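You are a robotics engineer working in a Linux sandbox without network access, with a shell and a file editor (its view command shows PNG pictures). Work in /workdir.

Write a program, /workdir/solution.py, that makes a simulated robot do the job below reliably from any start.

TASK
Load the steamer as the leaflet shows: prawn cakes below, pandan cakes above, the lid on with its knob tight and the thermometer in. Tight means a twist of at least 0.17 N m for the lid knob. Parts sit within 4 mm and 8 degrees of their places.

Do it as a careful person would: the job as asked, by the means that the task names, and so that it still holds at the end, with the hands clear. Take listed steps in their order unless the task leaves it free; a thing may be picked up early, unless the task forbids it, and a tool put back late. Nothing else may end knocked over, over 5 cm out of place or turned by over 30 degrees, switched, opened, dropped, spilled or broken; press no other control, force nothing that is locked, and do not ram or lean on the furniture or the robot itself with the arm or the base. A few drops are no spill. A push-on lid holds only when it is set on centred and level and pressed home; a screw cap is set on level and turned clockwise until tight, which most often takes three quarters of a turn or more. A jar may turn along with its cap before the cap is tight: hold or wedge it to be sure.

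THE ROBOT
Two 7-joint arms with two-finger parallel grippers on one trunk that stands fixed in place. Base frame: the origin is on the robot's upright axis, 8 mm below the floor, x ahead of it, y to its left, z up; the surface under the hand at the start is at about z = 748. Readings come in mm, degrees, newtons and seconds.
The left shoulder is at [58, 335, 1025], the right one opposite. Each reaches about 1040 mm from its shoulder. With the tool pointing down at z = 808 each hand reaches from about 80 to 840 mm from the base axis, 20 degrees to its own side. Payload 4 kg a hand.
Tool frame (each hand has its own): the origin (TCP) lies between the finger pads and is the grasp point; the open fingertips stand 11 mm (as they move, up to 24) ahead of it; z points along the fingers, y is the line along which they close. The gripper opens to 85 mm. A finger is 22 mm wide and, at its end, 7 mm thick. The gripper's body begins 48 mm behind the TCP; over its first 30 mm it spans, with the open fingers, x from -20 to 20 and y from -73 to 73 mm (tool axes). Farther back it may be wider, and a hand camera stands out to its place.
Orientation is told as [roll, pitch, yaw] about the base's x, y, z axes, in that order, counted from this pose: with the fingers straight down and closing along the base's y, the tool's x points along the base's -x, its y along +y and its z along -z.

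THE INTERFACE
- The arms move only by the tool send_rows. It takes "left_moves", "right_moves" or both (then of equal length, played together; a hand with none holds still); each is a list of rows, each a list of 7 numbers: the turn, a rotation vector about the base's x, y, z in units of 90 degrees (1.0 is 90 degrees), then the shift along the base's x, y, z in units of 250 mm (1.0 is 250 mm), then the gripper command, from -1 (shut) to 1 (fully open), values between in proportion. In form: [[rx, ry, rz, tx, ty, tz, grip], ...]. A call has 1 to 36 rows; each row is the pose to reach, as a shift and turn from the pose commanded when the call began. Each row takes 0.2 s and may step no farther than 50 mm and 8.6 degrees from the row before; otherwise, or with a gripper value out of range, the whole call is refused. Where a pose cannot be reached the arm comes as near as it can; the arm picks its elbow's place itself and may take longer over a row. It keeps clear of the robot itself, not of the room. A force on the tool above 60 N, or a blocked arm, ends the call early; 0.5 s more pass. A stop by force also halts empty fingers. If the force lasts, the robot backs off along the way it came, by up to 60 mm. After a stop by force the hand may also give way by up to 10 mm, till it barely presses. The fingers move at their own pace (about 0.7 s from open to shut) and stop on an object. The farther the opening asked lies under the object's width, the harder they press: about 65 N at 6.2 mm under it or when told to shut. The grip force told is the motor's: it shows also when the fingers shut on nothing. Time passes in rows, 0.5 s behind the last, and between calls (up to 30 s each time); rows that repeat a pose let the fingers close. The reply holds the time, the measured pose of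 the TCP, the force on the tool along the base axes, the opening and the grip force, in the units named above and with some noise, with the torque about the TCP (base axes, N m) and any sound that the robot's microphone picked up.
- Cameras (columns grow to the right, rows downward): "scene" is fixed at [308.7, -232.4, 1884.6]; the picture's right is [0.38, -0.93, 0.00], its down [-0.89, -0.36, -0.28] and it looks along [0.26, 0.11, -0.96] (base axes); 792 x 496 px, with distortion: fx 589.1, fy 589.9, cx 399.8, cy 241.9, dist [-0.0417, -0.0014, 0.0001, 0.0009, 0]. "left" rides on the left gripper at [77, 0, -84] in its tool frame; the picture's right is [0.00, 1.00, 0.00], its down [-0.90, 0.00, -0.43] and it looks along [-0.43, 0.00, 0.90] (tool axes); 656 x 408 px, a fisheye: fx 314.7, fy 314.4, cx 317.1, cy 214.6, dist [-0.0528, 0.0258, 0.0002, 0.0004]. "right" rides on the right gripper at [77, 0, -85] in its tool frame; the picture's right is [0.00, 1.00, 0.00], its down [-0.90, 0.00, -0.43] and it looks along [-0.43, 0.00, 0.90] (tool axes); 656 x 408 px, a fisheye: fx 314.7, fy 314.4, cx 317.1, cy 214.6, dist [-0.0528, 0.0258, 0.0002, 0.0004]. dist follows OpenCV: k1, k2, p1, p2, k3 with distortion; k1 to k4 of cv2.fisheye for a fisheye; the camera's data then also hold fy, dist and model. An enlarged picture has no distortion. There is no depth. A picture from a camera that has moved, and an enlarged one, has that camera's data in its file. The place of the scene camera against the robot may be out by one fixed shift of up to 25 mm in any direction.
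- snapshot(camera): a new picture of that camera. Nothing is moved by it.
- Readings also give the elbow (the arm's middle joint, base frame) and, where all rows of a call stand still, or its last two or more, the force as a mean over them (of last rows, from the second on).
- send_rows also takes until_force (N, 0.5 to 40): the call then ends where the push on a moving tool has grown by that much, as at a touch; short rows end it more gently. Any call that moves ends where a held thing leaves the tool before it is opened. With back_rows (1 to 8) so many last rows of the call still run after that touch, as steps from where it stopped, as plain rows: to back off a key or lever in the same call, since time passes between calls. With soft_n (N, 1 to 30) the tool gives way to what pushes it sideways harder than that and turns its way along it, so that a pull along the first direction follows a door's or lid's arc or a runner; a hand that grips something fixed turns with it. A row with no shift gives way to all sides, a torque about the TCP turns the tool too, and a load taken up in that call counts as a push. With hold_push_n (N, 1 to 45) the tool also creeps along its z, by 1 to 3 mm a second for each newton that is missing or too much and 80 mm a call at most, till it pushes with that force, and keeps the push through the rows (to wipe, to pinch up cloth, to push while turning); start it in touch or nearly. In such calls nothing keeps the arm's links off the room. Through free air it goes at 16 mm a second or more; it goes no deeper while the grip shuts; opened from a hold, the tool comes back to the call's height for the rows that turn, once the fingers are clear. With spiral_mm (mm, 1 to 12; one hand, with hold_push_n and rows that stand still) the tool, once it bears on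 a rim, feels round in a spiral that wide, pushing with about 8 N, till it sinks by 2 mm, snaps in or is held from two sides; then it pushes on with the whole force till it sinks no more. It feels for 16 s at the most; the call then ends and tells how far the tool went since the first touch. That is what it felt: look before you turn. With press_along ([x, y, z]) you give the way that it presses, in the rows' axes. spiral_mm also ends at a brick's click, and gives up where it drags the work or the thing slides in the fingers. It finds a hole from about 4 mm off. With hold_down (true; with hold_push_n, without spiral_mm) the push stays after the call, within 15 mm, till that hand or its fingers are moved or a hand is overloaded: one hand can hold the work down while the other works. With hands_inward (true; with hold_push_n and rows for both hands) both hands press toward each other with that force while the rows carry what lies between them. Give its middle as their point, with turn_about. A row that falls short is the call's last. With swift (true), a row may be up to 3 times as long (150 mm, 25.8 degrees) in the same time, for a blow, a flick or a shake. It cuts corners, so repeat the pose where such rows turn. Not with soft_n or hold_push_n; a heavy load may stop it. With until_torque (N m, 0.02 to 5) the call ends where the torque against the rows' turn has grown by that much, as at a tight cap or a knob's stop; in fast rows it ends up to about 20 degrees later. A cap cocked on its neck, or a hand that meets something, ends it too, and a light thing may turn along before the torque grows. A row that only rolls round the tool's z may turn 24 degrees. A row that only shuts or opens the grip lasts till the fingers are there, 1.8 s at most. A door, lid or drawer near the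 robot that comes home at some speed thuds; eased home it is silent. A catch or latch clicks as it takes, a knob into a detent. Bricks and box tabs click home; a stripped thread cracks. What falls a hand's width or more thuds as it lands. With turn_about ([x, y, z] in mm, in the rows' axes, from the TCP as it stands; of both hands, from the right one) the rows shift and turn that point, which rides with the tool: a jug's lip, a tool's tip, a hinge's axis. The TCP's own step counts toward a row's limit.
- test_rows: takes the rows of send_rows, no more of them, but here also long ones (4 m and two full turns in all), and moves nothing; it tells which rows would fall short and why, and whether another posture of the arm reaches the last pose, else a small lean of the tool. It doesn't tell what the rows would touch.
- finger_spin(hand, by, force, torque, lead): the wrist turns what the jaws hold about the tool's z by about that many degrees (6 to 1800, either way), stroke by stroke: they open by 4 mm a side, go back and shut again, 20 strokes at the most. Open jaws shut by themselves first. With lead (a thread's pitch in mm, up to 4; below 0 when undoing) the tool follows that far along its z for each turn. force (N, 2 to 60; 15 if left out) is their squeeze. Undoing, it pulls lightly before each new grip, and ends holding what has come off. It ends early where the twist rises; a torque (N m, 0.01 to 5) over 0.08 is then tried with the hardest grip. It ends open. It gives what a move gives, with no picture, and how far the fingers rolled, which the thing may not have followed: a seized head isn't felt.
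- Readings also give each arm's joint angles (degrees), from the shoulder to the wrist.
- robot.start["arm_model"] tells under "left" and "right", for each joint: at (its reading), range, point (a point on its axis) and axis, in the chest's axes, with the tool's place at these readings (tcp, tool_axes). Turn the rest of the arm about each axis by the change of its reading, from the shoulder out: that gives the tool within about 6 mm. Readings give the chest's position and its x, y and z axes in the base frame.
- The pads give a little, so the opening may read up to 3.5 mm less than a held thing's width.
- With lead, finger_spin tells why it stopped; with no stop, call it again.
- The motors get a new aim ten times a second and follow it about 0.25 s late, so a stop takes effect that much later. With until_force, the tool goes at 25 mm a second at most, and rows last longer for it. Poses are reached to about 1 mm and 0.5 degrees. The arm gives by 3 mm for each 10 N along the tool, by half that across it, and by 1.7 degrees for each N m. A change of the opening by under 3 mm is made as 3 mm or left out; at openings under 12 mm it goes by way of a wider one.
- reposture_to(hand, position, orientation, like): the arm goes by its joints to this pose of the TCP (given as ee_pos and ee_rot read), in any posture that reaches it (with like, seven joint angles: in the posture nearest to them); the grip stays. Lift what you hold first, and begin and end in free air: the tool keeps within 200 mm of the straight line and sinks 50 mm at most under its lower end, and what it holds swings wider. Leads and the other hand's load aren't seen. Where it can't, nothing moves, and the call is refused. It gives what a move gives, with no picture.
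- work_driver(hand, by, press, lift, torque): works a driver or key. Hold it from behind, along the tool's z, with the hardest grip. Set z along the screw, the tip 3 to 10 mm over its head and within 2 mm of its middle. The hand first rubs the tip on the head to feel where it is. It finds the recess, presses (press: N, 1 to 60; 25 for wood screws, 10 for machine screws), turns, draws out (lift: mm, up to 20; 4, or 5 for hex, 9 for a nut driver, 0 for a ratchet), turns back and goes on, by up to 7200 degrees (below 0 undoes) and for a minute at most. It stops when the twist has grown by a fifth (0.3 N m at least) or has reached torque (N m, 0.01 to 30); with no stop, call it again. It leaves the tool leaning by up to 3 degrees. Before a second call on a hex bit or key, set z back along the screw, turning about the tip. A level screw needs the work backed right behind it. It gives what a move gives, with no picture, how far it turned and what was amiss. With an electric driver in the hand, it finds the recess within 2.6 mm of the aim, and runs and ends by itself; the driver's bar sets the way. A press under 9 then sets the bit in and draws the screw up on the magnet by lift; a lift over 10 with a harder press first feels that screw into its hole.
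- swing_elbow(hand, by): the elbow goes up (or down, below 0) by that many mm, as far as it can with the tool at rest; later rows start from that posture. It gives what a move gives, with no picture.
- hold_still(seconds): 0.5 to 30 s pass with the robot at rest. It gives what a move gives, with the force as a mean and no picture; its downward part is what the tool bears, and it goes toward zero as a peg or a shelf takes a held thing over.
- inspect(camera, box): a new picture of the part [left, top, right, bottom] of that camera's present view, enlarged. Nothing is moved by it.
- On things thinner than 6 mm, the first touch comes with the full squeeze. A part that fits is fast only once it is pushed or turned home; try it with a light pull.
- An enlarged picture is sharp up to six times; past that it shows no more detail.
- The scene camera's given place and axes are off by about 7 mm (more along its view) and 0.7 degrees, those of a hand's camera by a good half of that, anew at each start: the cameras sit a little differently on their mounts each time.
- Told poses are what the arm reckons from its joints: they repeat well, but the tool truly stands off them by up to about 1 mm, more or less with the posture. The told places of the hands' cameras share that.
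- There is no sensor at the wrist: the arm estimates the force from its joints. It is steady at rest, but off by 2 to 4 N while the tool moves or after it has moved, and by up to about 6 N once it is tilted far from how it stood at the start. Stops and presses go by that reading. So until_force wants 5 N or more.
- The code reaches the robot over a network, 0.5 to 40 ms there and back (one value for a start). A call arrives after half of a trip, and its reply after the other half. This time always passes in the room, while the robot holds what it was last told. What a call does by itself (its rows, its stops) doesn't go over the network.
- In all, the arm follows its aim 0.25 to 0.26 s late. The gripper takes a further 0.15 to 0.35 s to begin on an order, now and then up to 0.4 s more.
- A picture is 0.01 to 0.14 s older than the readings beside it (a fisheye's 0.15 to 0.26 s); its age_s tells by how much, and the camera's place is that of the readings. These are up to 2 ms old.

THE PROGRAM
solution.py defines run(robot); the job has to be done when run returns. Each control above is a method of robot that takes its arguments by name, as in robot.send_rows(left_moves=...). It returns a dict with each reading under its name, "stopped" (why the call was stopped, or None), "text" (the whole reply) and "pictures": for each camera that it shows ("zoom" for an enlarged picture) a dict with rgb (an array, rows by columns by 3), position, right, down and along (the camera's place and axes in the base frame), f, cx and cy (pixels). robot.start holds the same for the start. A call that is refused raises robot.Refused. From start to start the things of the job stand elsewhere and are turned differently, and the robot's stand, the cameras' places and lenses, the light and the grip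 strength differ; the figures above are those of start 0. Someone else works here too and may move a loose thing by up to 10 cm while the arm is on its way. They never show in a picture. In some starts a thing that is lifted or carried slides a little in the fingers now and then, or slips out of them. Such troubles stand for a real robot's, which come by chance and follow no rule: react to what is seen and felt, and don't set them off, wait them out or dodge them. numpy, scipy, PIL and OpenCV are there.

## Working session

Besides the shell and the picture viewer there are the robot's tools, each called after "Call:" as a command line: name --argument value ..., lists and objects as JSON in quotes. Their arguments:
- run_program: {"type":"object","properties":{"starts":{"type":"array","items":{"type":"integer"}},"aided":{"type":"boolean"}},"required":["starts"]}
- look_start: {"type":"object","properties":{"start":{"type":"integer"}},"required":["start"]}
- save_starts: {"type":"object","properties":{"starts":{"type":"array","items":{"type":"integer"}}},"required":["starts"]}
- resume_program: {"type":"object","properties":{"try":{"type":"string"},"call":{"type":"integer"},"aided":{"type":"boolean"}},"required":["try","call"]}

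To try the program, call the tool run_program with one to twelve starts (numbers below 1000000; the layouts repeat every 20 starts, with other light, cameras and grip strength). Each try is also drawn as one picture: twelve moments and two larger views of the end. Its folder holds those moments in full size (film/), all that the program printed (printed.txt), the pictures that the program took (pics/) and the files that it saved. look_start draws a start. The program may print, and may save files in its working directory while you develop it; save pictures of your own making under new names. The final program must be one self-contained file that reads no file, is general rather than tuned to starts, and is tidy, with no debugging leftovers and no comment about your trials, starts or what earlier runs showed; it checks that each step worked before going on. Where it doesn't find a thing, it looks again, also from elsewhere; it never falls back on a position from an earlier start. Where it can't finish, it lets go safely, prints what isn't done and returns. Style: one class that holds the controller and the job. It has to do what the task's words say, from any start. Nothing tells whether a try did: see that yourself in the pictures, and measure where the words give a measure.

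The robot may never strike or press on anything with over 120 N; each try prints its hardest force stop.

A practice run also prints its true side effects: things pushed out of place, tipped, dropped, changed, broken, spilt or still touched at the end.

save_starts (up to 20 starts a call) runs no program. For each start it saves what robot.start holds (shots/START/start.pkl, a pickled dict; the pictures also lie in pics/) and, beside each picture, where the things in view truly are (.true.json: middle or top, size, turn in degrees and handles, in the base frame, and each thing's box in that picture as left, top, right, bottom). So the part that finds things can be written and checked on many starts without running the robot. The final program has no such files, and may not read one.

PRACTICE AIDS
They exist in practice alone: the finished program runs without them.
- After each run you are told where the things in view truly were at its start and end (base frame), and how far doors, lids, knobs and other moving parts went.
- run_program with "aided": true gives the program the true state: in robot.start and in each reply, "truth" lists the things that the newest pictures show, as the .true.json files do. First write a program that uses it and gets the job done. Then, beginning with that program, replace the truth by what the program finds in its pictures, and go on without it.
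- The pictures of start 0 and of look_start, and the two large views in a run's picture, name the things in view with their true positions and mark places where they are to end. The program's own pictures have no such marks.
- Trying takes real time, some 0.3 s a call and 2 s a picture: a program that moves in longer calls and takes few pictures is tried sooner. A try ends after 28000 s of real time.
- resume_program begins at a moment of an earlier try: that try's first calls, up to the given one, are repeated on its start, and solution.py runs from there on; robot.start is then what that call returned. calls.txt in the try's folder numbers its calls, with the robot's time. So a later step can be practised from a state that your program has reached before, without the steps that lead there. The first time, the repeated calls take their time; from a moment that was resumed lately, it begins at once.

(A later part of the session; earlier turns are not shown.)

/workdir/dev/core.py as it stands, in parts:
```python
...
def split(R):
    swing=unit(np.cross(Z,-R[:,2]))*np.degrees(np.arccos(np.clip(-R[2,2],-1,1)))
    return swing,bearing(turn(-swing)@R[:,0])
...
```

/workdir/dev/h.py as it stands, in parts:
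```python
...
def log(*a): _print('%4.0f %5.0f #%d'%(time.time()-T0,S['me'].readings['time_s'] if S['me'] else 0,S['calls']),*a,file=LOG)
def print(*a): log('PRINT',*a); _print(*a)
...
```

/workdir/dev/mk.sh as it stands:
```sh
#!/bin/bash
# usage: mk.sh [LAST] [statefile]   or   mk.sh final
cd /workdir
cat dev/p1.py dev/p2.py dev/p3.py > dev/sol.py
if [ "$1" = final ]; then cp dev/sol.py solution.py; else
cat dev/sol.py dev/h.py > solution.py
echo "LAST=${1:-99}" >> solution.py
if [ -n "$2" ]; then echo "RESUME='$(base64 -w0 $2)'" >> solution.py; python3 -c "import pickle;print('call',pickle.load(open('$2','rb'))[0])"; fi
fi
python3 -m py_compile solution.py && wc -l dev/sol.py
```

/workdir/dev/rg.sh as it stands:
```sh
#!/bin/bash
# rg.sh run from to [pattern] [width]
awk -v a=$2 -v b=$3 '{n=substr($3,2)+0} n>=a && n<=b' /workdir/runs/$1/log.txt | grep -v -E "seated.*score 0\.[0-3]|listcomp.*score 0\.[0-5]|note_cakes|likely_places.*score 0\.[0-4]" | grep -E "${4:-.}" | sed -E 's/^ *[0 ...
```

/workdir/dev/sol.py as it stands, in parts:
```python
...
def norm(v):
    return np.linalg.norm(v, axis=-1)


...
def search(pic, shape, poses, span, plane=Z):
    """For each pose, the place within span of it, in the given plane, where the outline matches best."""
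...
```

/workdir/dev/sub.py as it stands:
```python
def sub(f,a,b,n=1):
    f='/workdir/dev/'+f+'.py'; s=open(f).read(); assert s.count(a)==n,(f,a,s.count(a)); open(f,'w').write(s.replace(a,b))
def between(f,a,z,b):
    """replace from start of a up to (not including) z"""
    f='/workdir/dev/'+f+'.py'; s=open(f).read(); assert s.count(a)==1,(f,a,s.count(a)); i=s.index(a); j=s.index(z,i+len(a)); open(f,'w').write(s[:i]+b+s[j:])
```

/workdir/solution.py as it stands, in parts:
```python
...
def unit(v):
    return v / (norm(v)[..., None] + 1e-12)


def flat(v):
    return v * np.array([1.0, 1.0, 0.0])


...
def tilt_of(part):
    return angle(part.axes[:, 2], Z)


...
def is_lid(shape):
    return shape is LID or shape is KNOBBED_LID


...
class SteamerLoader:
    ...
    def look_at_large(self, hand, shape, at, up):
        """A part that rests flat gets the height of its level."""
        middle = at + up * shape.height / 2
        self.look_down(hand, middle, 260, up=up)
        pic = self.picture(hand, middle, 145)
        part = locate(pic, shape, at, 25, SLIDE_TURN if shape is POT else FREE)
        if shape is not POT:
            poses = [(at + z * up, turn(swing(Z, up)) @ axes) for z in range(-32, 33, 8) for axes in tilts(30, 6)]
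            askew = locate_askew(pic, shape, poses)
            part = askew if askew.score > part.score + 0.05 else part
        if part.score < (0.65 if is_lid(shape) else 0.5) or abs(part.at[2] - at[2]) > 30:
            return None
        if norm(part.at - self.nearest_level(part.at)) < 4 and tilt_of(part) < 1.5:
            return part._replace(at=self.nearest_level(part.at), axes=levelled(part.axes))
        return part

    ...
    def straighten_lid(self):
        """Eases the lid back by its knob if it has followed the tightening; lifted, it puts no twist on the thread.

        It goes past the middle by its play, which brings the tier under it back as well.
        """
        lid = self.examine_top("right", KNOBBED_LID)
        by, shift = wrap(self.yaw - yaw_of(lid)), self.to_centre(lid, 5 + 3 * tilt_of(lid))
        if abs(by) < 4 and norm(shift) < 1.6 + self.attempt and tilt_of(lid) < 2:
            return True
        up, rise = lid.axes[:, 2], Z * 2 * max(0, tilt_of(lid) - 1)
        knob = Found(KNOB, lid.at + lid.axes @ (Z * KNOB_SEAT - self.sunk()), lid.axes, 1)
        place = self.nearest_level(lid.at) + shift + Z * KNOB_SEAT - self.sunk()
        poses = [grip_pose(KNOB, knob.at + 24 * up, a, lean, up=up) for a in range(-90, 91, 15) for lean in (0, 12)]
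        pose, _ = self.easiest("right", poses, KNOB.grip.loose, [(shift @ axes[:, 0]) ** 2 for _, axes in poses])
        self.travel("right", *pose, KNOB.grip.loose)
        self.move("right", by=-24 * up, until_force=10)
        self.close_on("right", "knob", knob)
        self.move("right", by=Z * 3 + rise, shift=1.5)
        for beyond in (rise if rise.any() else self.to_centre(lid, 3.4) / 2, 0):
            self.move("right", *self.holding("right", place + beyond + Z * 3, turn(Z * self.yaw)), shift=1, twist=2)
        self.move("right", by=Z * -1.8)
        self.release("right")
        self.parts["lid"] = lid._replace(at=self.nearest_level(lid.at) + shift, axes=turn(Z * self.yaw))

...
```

View /workdir/runs/064_start418/film.png

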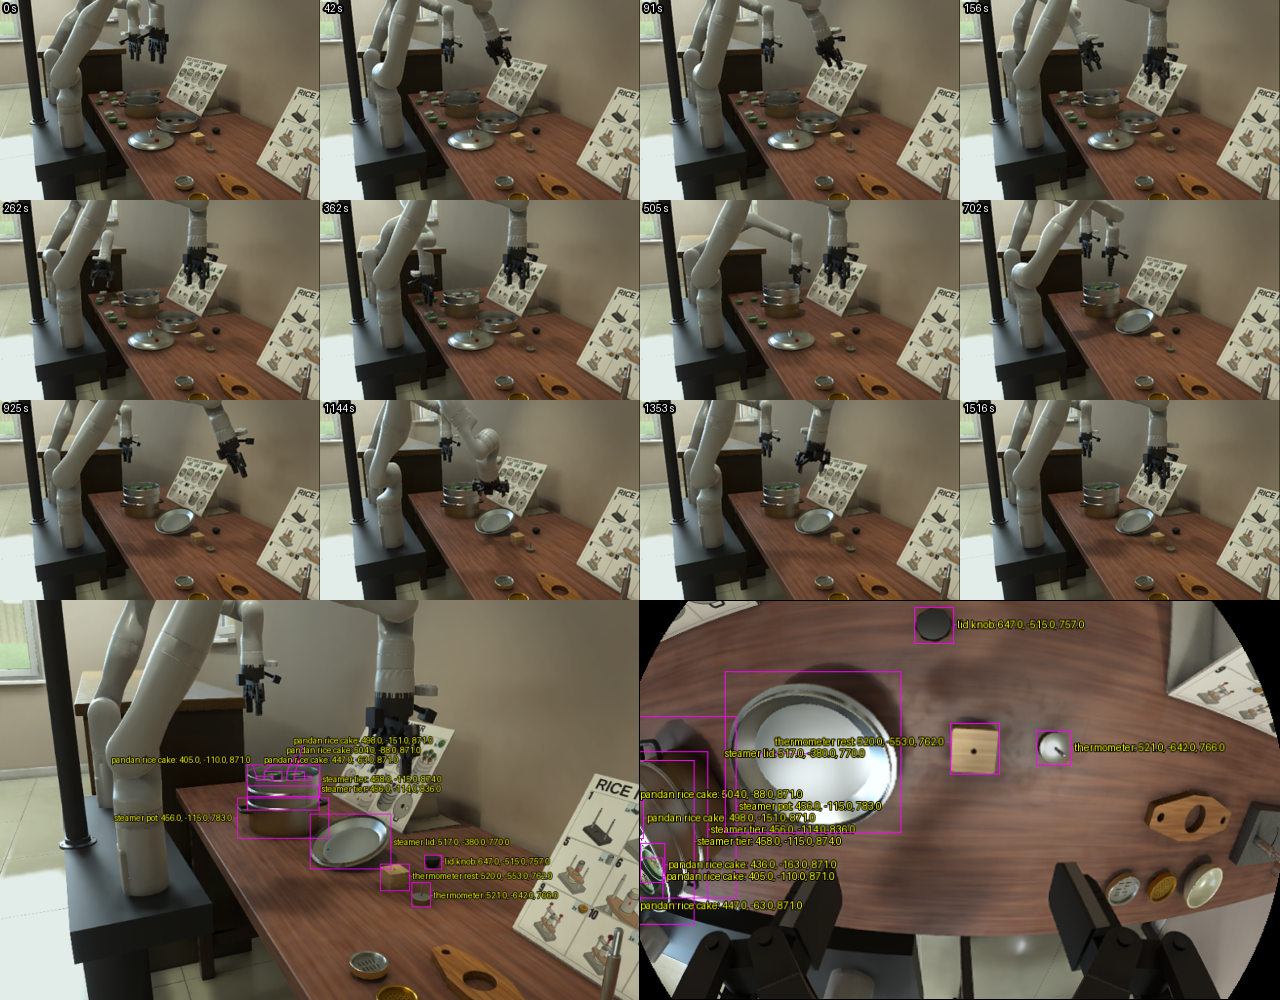

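```bash
cd /workdir && python3 - <<'EOF'
import glob,re,numpy as np
T=[]
for f in sorted(glob.glob('runs/05[2-9]*/log.txt')+glob.glob('runs/06*/log.txt')):
    st=0
    for l in open(f):
        if ' STEP ' in l: st=int(l.split('STEP')[1].split()[0])
        if st in(9,10) and 'locate look_' in l and 'steamer lid' in l:
            t=float(re.search(r' tilt ([\d.]+)',l)[1]); tt=re.search(r'ttilt (\d+)',l)
            T.append((t,tt and int(tt[1]),f.split('/')[1],st))
print(len(T)); print(np.percentile([t[0] for t in T if not t[1]],[50,80,90,95,99,100]))
print([t for t in sorted(T,key=lambda t:t[0]) if 0.9<t[0]<3.5])
EOF
dev/rg.sh 064_start406 270 330 "PIC|locate|PRINT|DROP" 150 | head -50; dev/rg.sh 064_start406 466 490 "PIC|locate|fit|PRINT|DROP" 150 | head -30
```

```text
1740
[0.3 0.6 0.7 0.8 0.9 1. ]
[(1.0, None, '052_start407', 9), (1.0, None, '052_start411', 9), (1.0, 0, '057_start414', 9), (1.0, 0, '063_start416', 9), (1.1, 7, '057_start400', 9), (1.1, 6, '057_start400', 9), (1.1, 6, '057_start400', 9), (1.1, 1, '061_start402', 9), (1.2, 6, '057_start400', 9), (1.2, 4, '057_start411', 9), (1.2, 4, '061_start411', 9), (1.3, 4, '057_start411', 9), (1.4, 6, '057_start411', 9), (1.4, 2, '061_start404', 9), (1.6, 6, '057_start400', 9), (1.6, 2, '057_start411', 9), (1.6, 2, '057_start411', 9), (1.6, 6, '057_start411', 9), (1.7, 4, '057_start411', 9), (1.7, 2, '061_start402', 9), (1.8, 6, '057_start411', 9), (1.8, 4, '057_start411', 9), (1.8, 4, '057_start411', 9), (2.0, 2, '064_start412', 10), (2.4, 3, '061_start408', 9)]
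#273 DROP lid d 139
#274 PRINT Setback: the lid slipped out of the right hand
#280 PIC 88 right look_at_large
#280 locate look_at_large lid [497.1 -35.4 895.6] yaw -159.3 tilt 6.8 score 0.23 ERR [1.4 82.5 81.4] yaw -37.3 ttilt 69
#282 PIC 89 right look_around
#284 PIC 90 right look_at_large
#284 locate look_at_large lid [517 14.9 881.5] yaw -11.6 tilt 10.9 score 0.00 ERR [23.7 140.1 67] yaw 110.4 ttilt 69
#286 PIC 91 right look_around
#288 PIC 92 right look_at_large
#288 locate look_at_large lid [500 -95.8 852.4] yaw -101.8 tilt 11.0 score 0.00 ERR [8.9 24.5 37.9] yaw 20.2 ttilt 69
#290 PIC 93 right look_around
#292 PIC 94 right look_at_large
#292 locate look_at_large lid [498.8 -99.3 853.6] yaw -99.1 tilt 7.8 score 0.00 ERR [6.1 20.6 39.4] yaw 22.9 ttilt 69
#294 PIC 95 right look_around
#296 PIC 96 right look_at_large
#296 locate look_at_large lid [513.7 12.1 851.5] yaw -136.6 tilt 3.0 score 0.00 ERR [18.8 134 37.5] yaw -14.6 ttilt 69
#298 PIC 97 right look_around
#300 PIC 98 right look_at_large
#300 locate look_at_large lid [512.3 11.8 854.3] yaw 138.7 tilt 3.7 score 0.00 ERR [15.1 134 40.3] yaw -99.3 ttilt 69
#302 PIC 99 right sweep
#304 PIC 100 right sweep
#306 PIC 101 right sweep
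#308 PIC 102 right sweep
#310 PIC 103 right sweep
#312 PIC 104 right sweep
#314 PIC 105 right sweep
#316 PIC 106 right sweep
#318 PIC 107 right sweep
#320 PIC 108 right sweep
#322 PIC 109 right sweep
#324 PIC 110 right sweep
#326 PIC 111 right sweep
#326 PRINT Setback: the lid is nowhere to be seen
#466 PIC 173 right sweep
#468 PIC 174 right sweep
#468 PRINT Setback: the lid is nowhere to be seen
#474 PIC 175 right look_at_large
#474 fit fit_turned tier [513.7 9.7 852.6] yaw 54.1 tilt 0.6 score 0.66 ERR [-0 -0.4 1.6] yaw 0.1 ttilt 0
#474 locate look_at_large tier [513.7 9.7 852.6] yaw 54.1 tilt 0.6 score 0.66 ERR [-0 -0.4 1.6] yaw 0.1 ttilt 0
#474 fit fit_turned tier [511.5 12.1 853.2] yaw 54.0 tilt 14.7 score 0.43 ERR [1.6 -2 1.4] yaw 0.0 ttilt 0
#476 PIC 176 right look_around
#476 fit fit_turned lid [514.8 12.3 887.4] yaw -0.3 tilt 8.7 score 0.57 ERR [16.4 130.2 73.1] yaw 121.7 ttilt 69
#478 PIC 177 right look_at_large
#478 fit fit_turned lid [517.4 12 888.9] yaw -0.5 tilt 10.2 score 0.54 ERR [25.1 135.8 74.5] yaw 121.5 ttilt 69
#478 locate look_at_large lid [517.5 12 888.8] yaw -14.1 tilt 10.1 score 0.00 ERR [25.2 135.7 74.4] yaw 107.9 ttilt 69
#478 fit fit_turned lid [512.6 7.7 865.5] yaw -1.9 tilt 6.0 score 0.53 ERR [14.1 127.7 51.4] yaw 120.1 ttilt 69
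#480 PIC 178 right look_around
#480 fit fit_turned lid [504.7 -106.5 838.8] yaw -4.3 tilt 69.7 score 0.54 ERR [5.9 -9.7 7.9] yaw 117.7 ttilt 69
#482 PIC 179 right look_at_large
#482 fit fit_turned lid [495.5 -99.8 850.9] yaw 0.3 tilt 6.6 score 0.23 ERR [1.8 19.2 36.8] yaw 122.3 ttilt 69
#482 locate look_at_large lid [494.5 -100.5 852.9] yaw -94.0 tilt 5.7 score 0.00 ERR [0.4 18.8 38.8] yaw 28.0 ttilt 69
#482 fit fit_turned lid [499.3 -97.9 831] yaw 2.0 tilt 69.2 score 0.63 ERR [0.1 -1 0.2] yaw 124.0 ttilt 69
#484 PIC 180 right grasp
#484 fit grasp lid [499.4 -97.1 830.9] yaw -117.5 tilt 69.2 score 0.59 ERR [0.2 -0.2 0.2] yaw 4.5 ttilt 69
```

```bash
cd /workdir && python3 - <<'EOF'
import glob,re,numpy as np
T=[]
for f in sorted(glob.glob('runs/06[34]*/log.txt')):
    prev=''
    for l in open(f):
        if ' PIC ' in l: prev=l.split()[-1]
        if prev in('look_at_large','look_closely') and 'fit fit_turned' in l and 'steamer lid' in l and 'ERR' in l:
            t=float(re.search(r' tilt ([\d.]+)',l)[1]); s=float(re.search(r'score (-?[\d.]+)',l)[1]); e=np.linalg.norm([float(x) for x in re.search(r'ERR \[(.*?)\]',l)[1].split()])
            if t>20: T.append((t,s,e,f.split('/')[1]))
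print('good',sorted(round(t[1],2) for t in T if t[2]<5)); print('bad',sorted((round(t[1],2),round(t[2]),round(t[0])) for t in T if t[2]>=5)[-25:])
EOF
dev/rg.sh 064_start412 285 360 "PIC.*look|fit|PRINT|DROP" 150 | head -50
```

```text
good [0.5, 0.55, 0.59, 0.59, 0.6, 0.6, 0.61, 0.62, 0.62, 0.62, 0.62, 0.62, 0.62, 0.63, 0.63, 0.63, 0.63, 0.64, 0.64, 0.65, 0.65, 0.65, 0.65, 0.65, 0.65, 0.66, 0.66, 0.66, 0.66]
bad [(0.58, 304, 42), (0.58, 306, 42), (0.59, 36, 64), (0.59, 36, 64), (0.59, 38, 64), (0.59, 171, 34), (0.59, 305, 43), (0.6, 173, 36), (0.6, 177, 34), (0.6, 279, 26), (0.6, 420, 40), (0.6, 426, 47), (0.6, 439, 43), (0.61, 289, 32), (0.61, 300, 21), (0.61, 302, 20), (0.62, 38, 39), (0.63, 34, 25), (0.63, 38, 39), (0.67, 33, 24), (0.67, 34, 21), (0.67, 34, 22), (0.67, 35, 22), (0.68, 33, 22), (0.68, 34, 21)]
#286 DROP lid d 116
#287 PRINT Setback: the lid slipped out of the right hand
#293 PIC 90 right look_at_large
#293 fit fit_turned lid [577.1 -84.1 889.3] yaw -0.7 tilt 11.6 score 0.28 ERR [27.4 83.4 82.8] yaw 66.3 ttilt 70
#293 fit fit_turned lid [582.2 -65.8 871.2] yaw -2.6 tilt 38.7 score 0.51 ERR [31.4 90.4 59.5] yaw 64.4 ttilt 70
#295 PIC 91 right look_around
#295 fit fit_turned lid [590.3 -40.8 895.3] yaw -2.6 tilt 19.3 score 0.58 ERR [45.7 139.5 87.8] yaw 64.4 ttilt 70
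#297 PIC 92 right look_at_large
#297 fit fit_turned lid [589.2 -48.9 875.6] yaw -0.4 tilt 8.4 score 0.55 ERR [45.3 125.3 69.3] yaw 66.6 ttilt 70
#297 fit fit_turned lid [582.6 -32.3 878.7] yaw -0.6 tilt 35.6 score 0.60 ERR [34.8 154.8 67.8] yaw 66.4 ttilt 70
#299 PIC 93 right look_around
#299 fit fit_turned lid [607.4 53.9 767.8] yaw 4.0 tilt 27.4 score 0.50 ERR [68.8 217.5 -41.2] yaw 71.0 ttilt 70
#301 PIC 94 right look_at_large
#301 fit fit_turned lid [602.4 33.4 793.5] yaw 0.3 tilt 8.9 score 0.08 ERR [51.6 206.6 -12.8] yaw 67.3 ttilt 70
#301 fit fit_turned lid [593.2 15.2 775] yaw 4.4 tilt 14.3 score 0.20 ERR [51.7 190.6 -31.8] yaw 71.4 ttilt 70
#303 PIC 95 right look_around
#303 fit fit_turned lid [555.1 -153.4 826.3] yaw -13.6 tilt 70.5 score 0.52 ERR [1.2 -4.9 2.9] yaw 53.4 ttilt 70
#305 PIC 96 right look_at_large
#305 fit fit_turned lid [572.5 -134 845.9] yaw 0.1 tilt 6.6 score 0.27 ERR [28.5 37.8 39.7] yaw 67.1 ttilt 70
#305 fit fit_turned lid [554.1 -150.7 824] yaw -4.1 tilt 69.4 score 0.59 ERR [-0.4 -1.8 1.2] yaw 62.9 ttilt 70
#307 PIC 97 right look_around
#307 fit fit_turned lid [598.9 39.8 767] yaw 4.5 tilt 33.4 score 0.57 ERR [65 206.1 -43.3] yaw 71.5 ttilt 70
#309 PIC 98 right look_at_large
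#309 fit fit_turned lid [602.4 19 781.4] yaw 0.0 tilt 7.5 score 0.17 ERR [58.6 189.9 -24.9] yaw 67.0 ttilt 70
#309 fit fit_turned lid [580.8 3.6 765.6] yaw -6.0 tilt 52.0 score 0.27 ERR [51.6 185.7 -50.4] yaw 61.0 ttilt 70
#311 PIC 99 right look_around
#311 fit fit_turned lid [305.4 -185.1 807.7] yaw 19.5 tilt 62.1 score 0.49 ERR [-223 -26.6 -12.1] yaw 86.5 ttilt 70
#313 PIC 100 right look_at_large
#313 fit fit_turned lid [314.7 -164.4 779.9] yaw -0.6 tilt 10.6 score 0.21 ERR [-234.9 3.6 -26.5] yaw 66.4 ttilt 70
#313 fit fit_turned lid [334.6 -170.1 800.7] yaw 41.4 tilt 73.7 score 0.30 ERR [-187.7 -1 -24] yaw 108.4 ttilt 70
#331 fit fit_turned lid [286.9 -35.5 738.1] yaw 0.0 tilt 0.0 score 0.29 ERR [-260.1 136.5 -67.9] yaw 67.0 ttilt 70
#341 fit fit_turned lid [294.9 64.5 738.1] yaw 0.0 tilt 0.0 score 0.23 ERR [-252.1 236.5 -67.9] yaw 67.0 ttilt 70
#341 PRINT Setback: the lid is nowhere to be seen
#348 PIC 114 right look_at_large
#348 fit fit_turned tier [585.5 -49.3 843.6] yaw 51.8 tilt 0.8 score 0.71 ERR [0.4 -0.6 1.6] yaw -0.2 ttilt 0
#348 fit fit_turned tier [584.2 -50.9 843.9] yaw 51.8 tilt 8.6 score 0.53 ERR [1.3 0.9 1.6] yaw -0.2 ttilt 0
#350 PIC 115 right look_around
#350 fit fit_turned lid [589.3 -47.3 876.2] yaw -1.0 tilt 12.8 score 0.59 ERR [46.3 128.8 69.6] yaw 66.0 ttilt 70
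#352 PIC 116 right look_at_large
#352 fit fit_turned lid [591.7 -48.6 854.5] yaw 0.1 tilt 4.9 score 0.59 ERR [46 121.6 48.4] yaw 67.1 ttilt 70
#352 fit fit_turned lid [591 -52.4 877.6] yaw -1.6 tilt 11.6 score 0.60 ERR [49 118.2 71] yaw 65.4 ttilt 70
#354 PIC 117 right look_around
#354 fit fit_turned lid [554.9 -151.9 823.3] yaw -10.9 tilt 70.0 score 0.58 ERR [1.3 -3.4 0.2] yaw 56.1 ttilt 70
#356 PIC 118 right look_at_large
#356 fit fit_turned lid [572.6 -133.3 844.2] yaw -0.0 tilt 6.4 score 0.26 ERR [28.5 38.8 38.1] yaw 67.0 ttilt 70
#356 fit fit_turned lid [553.7 -150.2 822.4] yaw -7.0 tilt 68.3 score 0.55 ERR [-0.6 -1.2 0.1] yaw 60.0 ttilt 70
#358 fit grasp lid [553.4 -149.9 823.6] yaw -59.8 tilt 69.3 score 0.60 ERR [-0.9 -1.1 0.8] yaw 7.2 ttilt 70
```

```bash
cd /workdir/dev && cat > ed.py <<'EOF'
from sub import *
sub('p3','''        if part.score < (0.65 if is_lid(shape) else 0.5) or abs(part.at[2] - at[2]) > 30:
''','''        least = np.interp(tilt_of(part), [45, 70], [0.65, 0.55]) if is_lid(shape) else 0.5
        if part.score < least or abs(part.at[2] - at[2]) > 30:
''')
sub('p3','''self.attempt and tilt_of(lid) < 2:
            return True
        up, rise = lid.axes[:, 2], Z * 2 * max(0, tilt_of(lid) - 1)
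''','''self.attempt and tilt_of(lid) < 1.5:
            return True
        up, rise = lid.axes[:, 2], Z * 2 * max(0, tilt_of(lid) - 1)
        shift += unit(flat(up)) * rise.any()      # a lid that rides on the rim has to go toward its low side
''')
EOF
python3 ed.py && ./mk.sh final && tail -5 ../solution.py
```

```text
1575 dev/sol.py
        print("Not done: " + ", ".join(label for label, _, _ in job) if job else "The steamer is loaded.")


def run(robot):
    SteamerLoader(robot).run()
```

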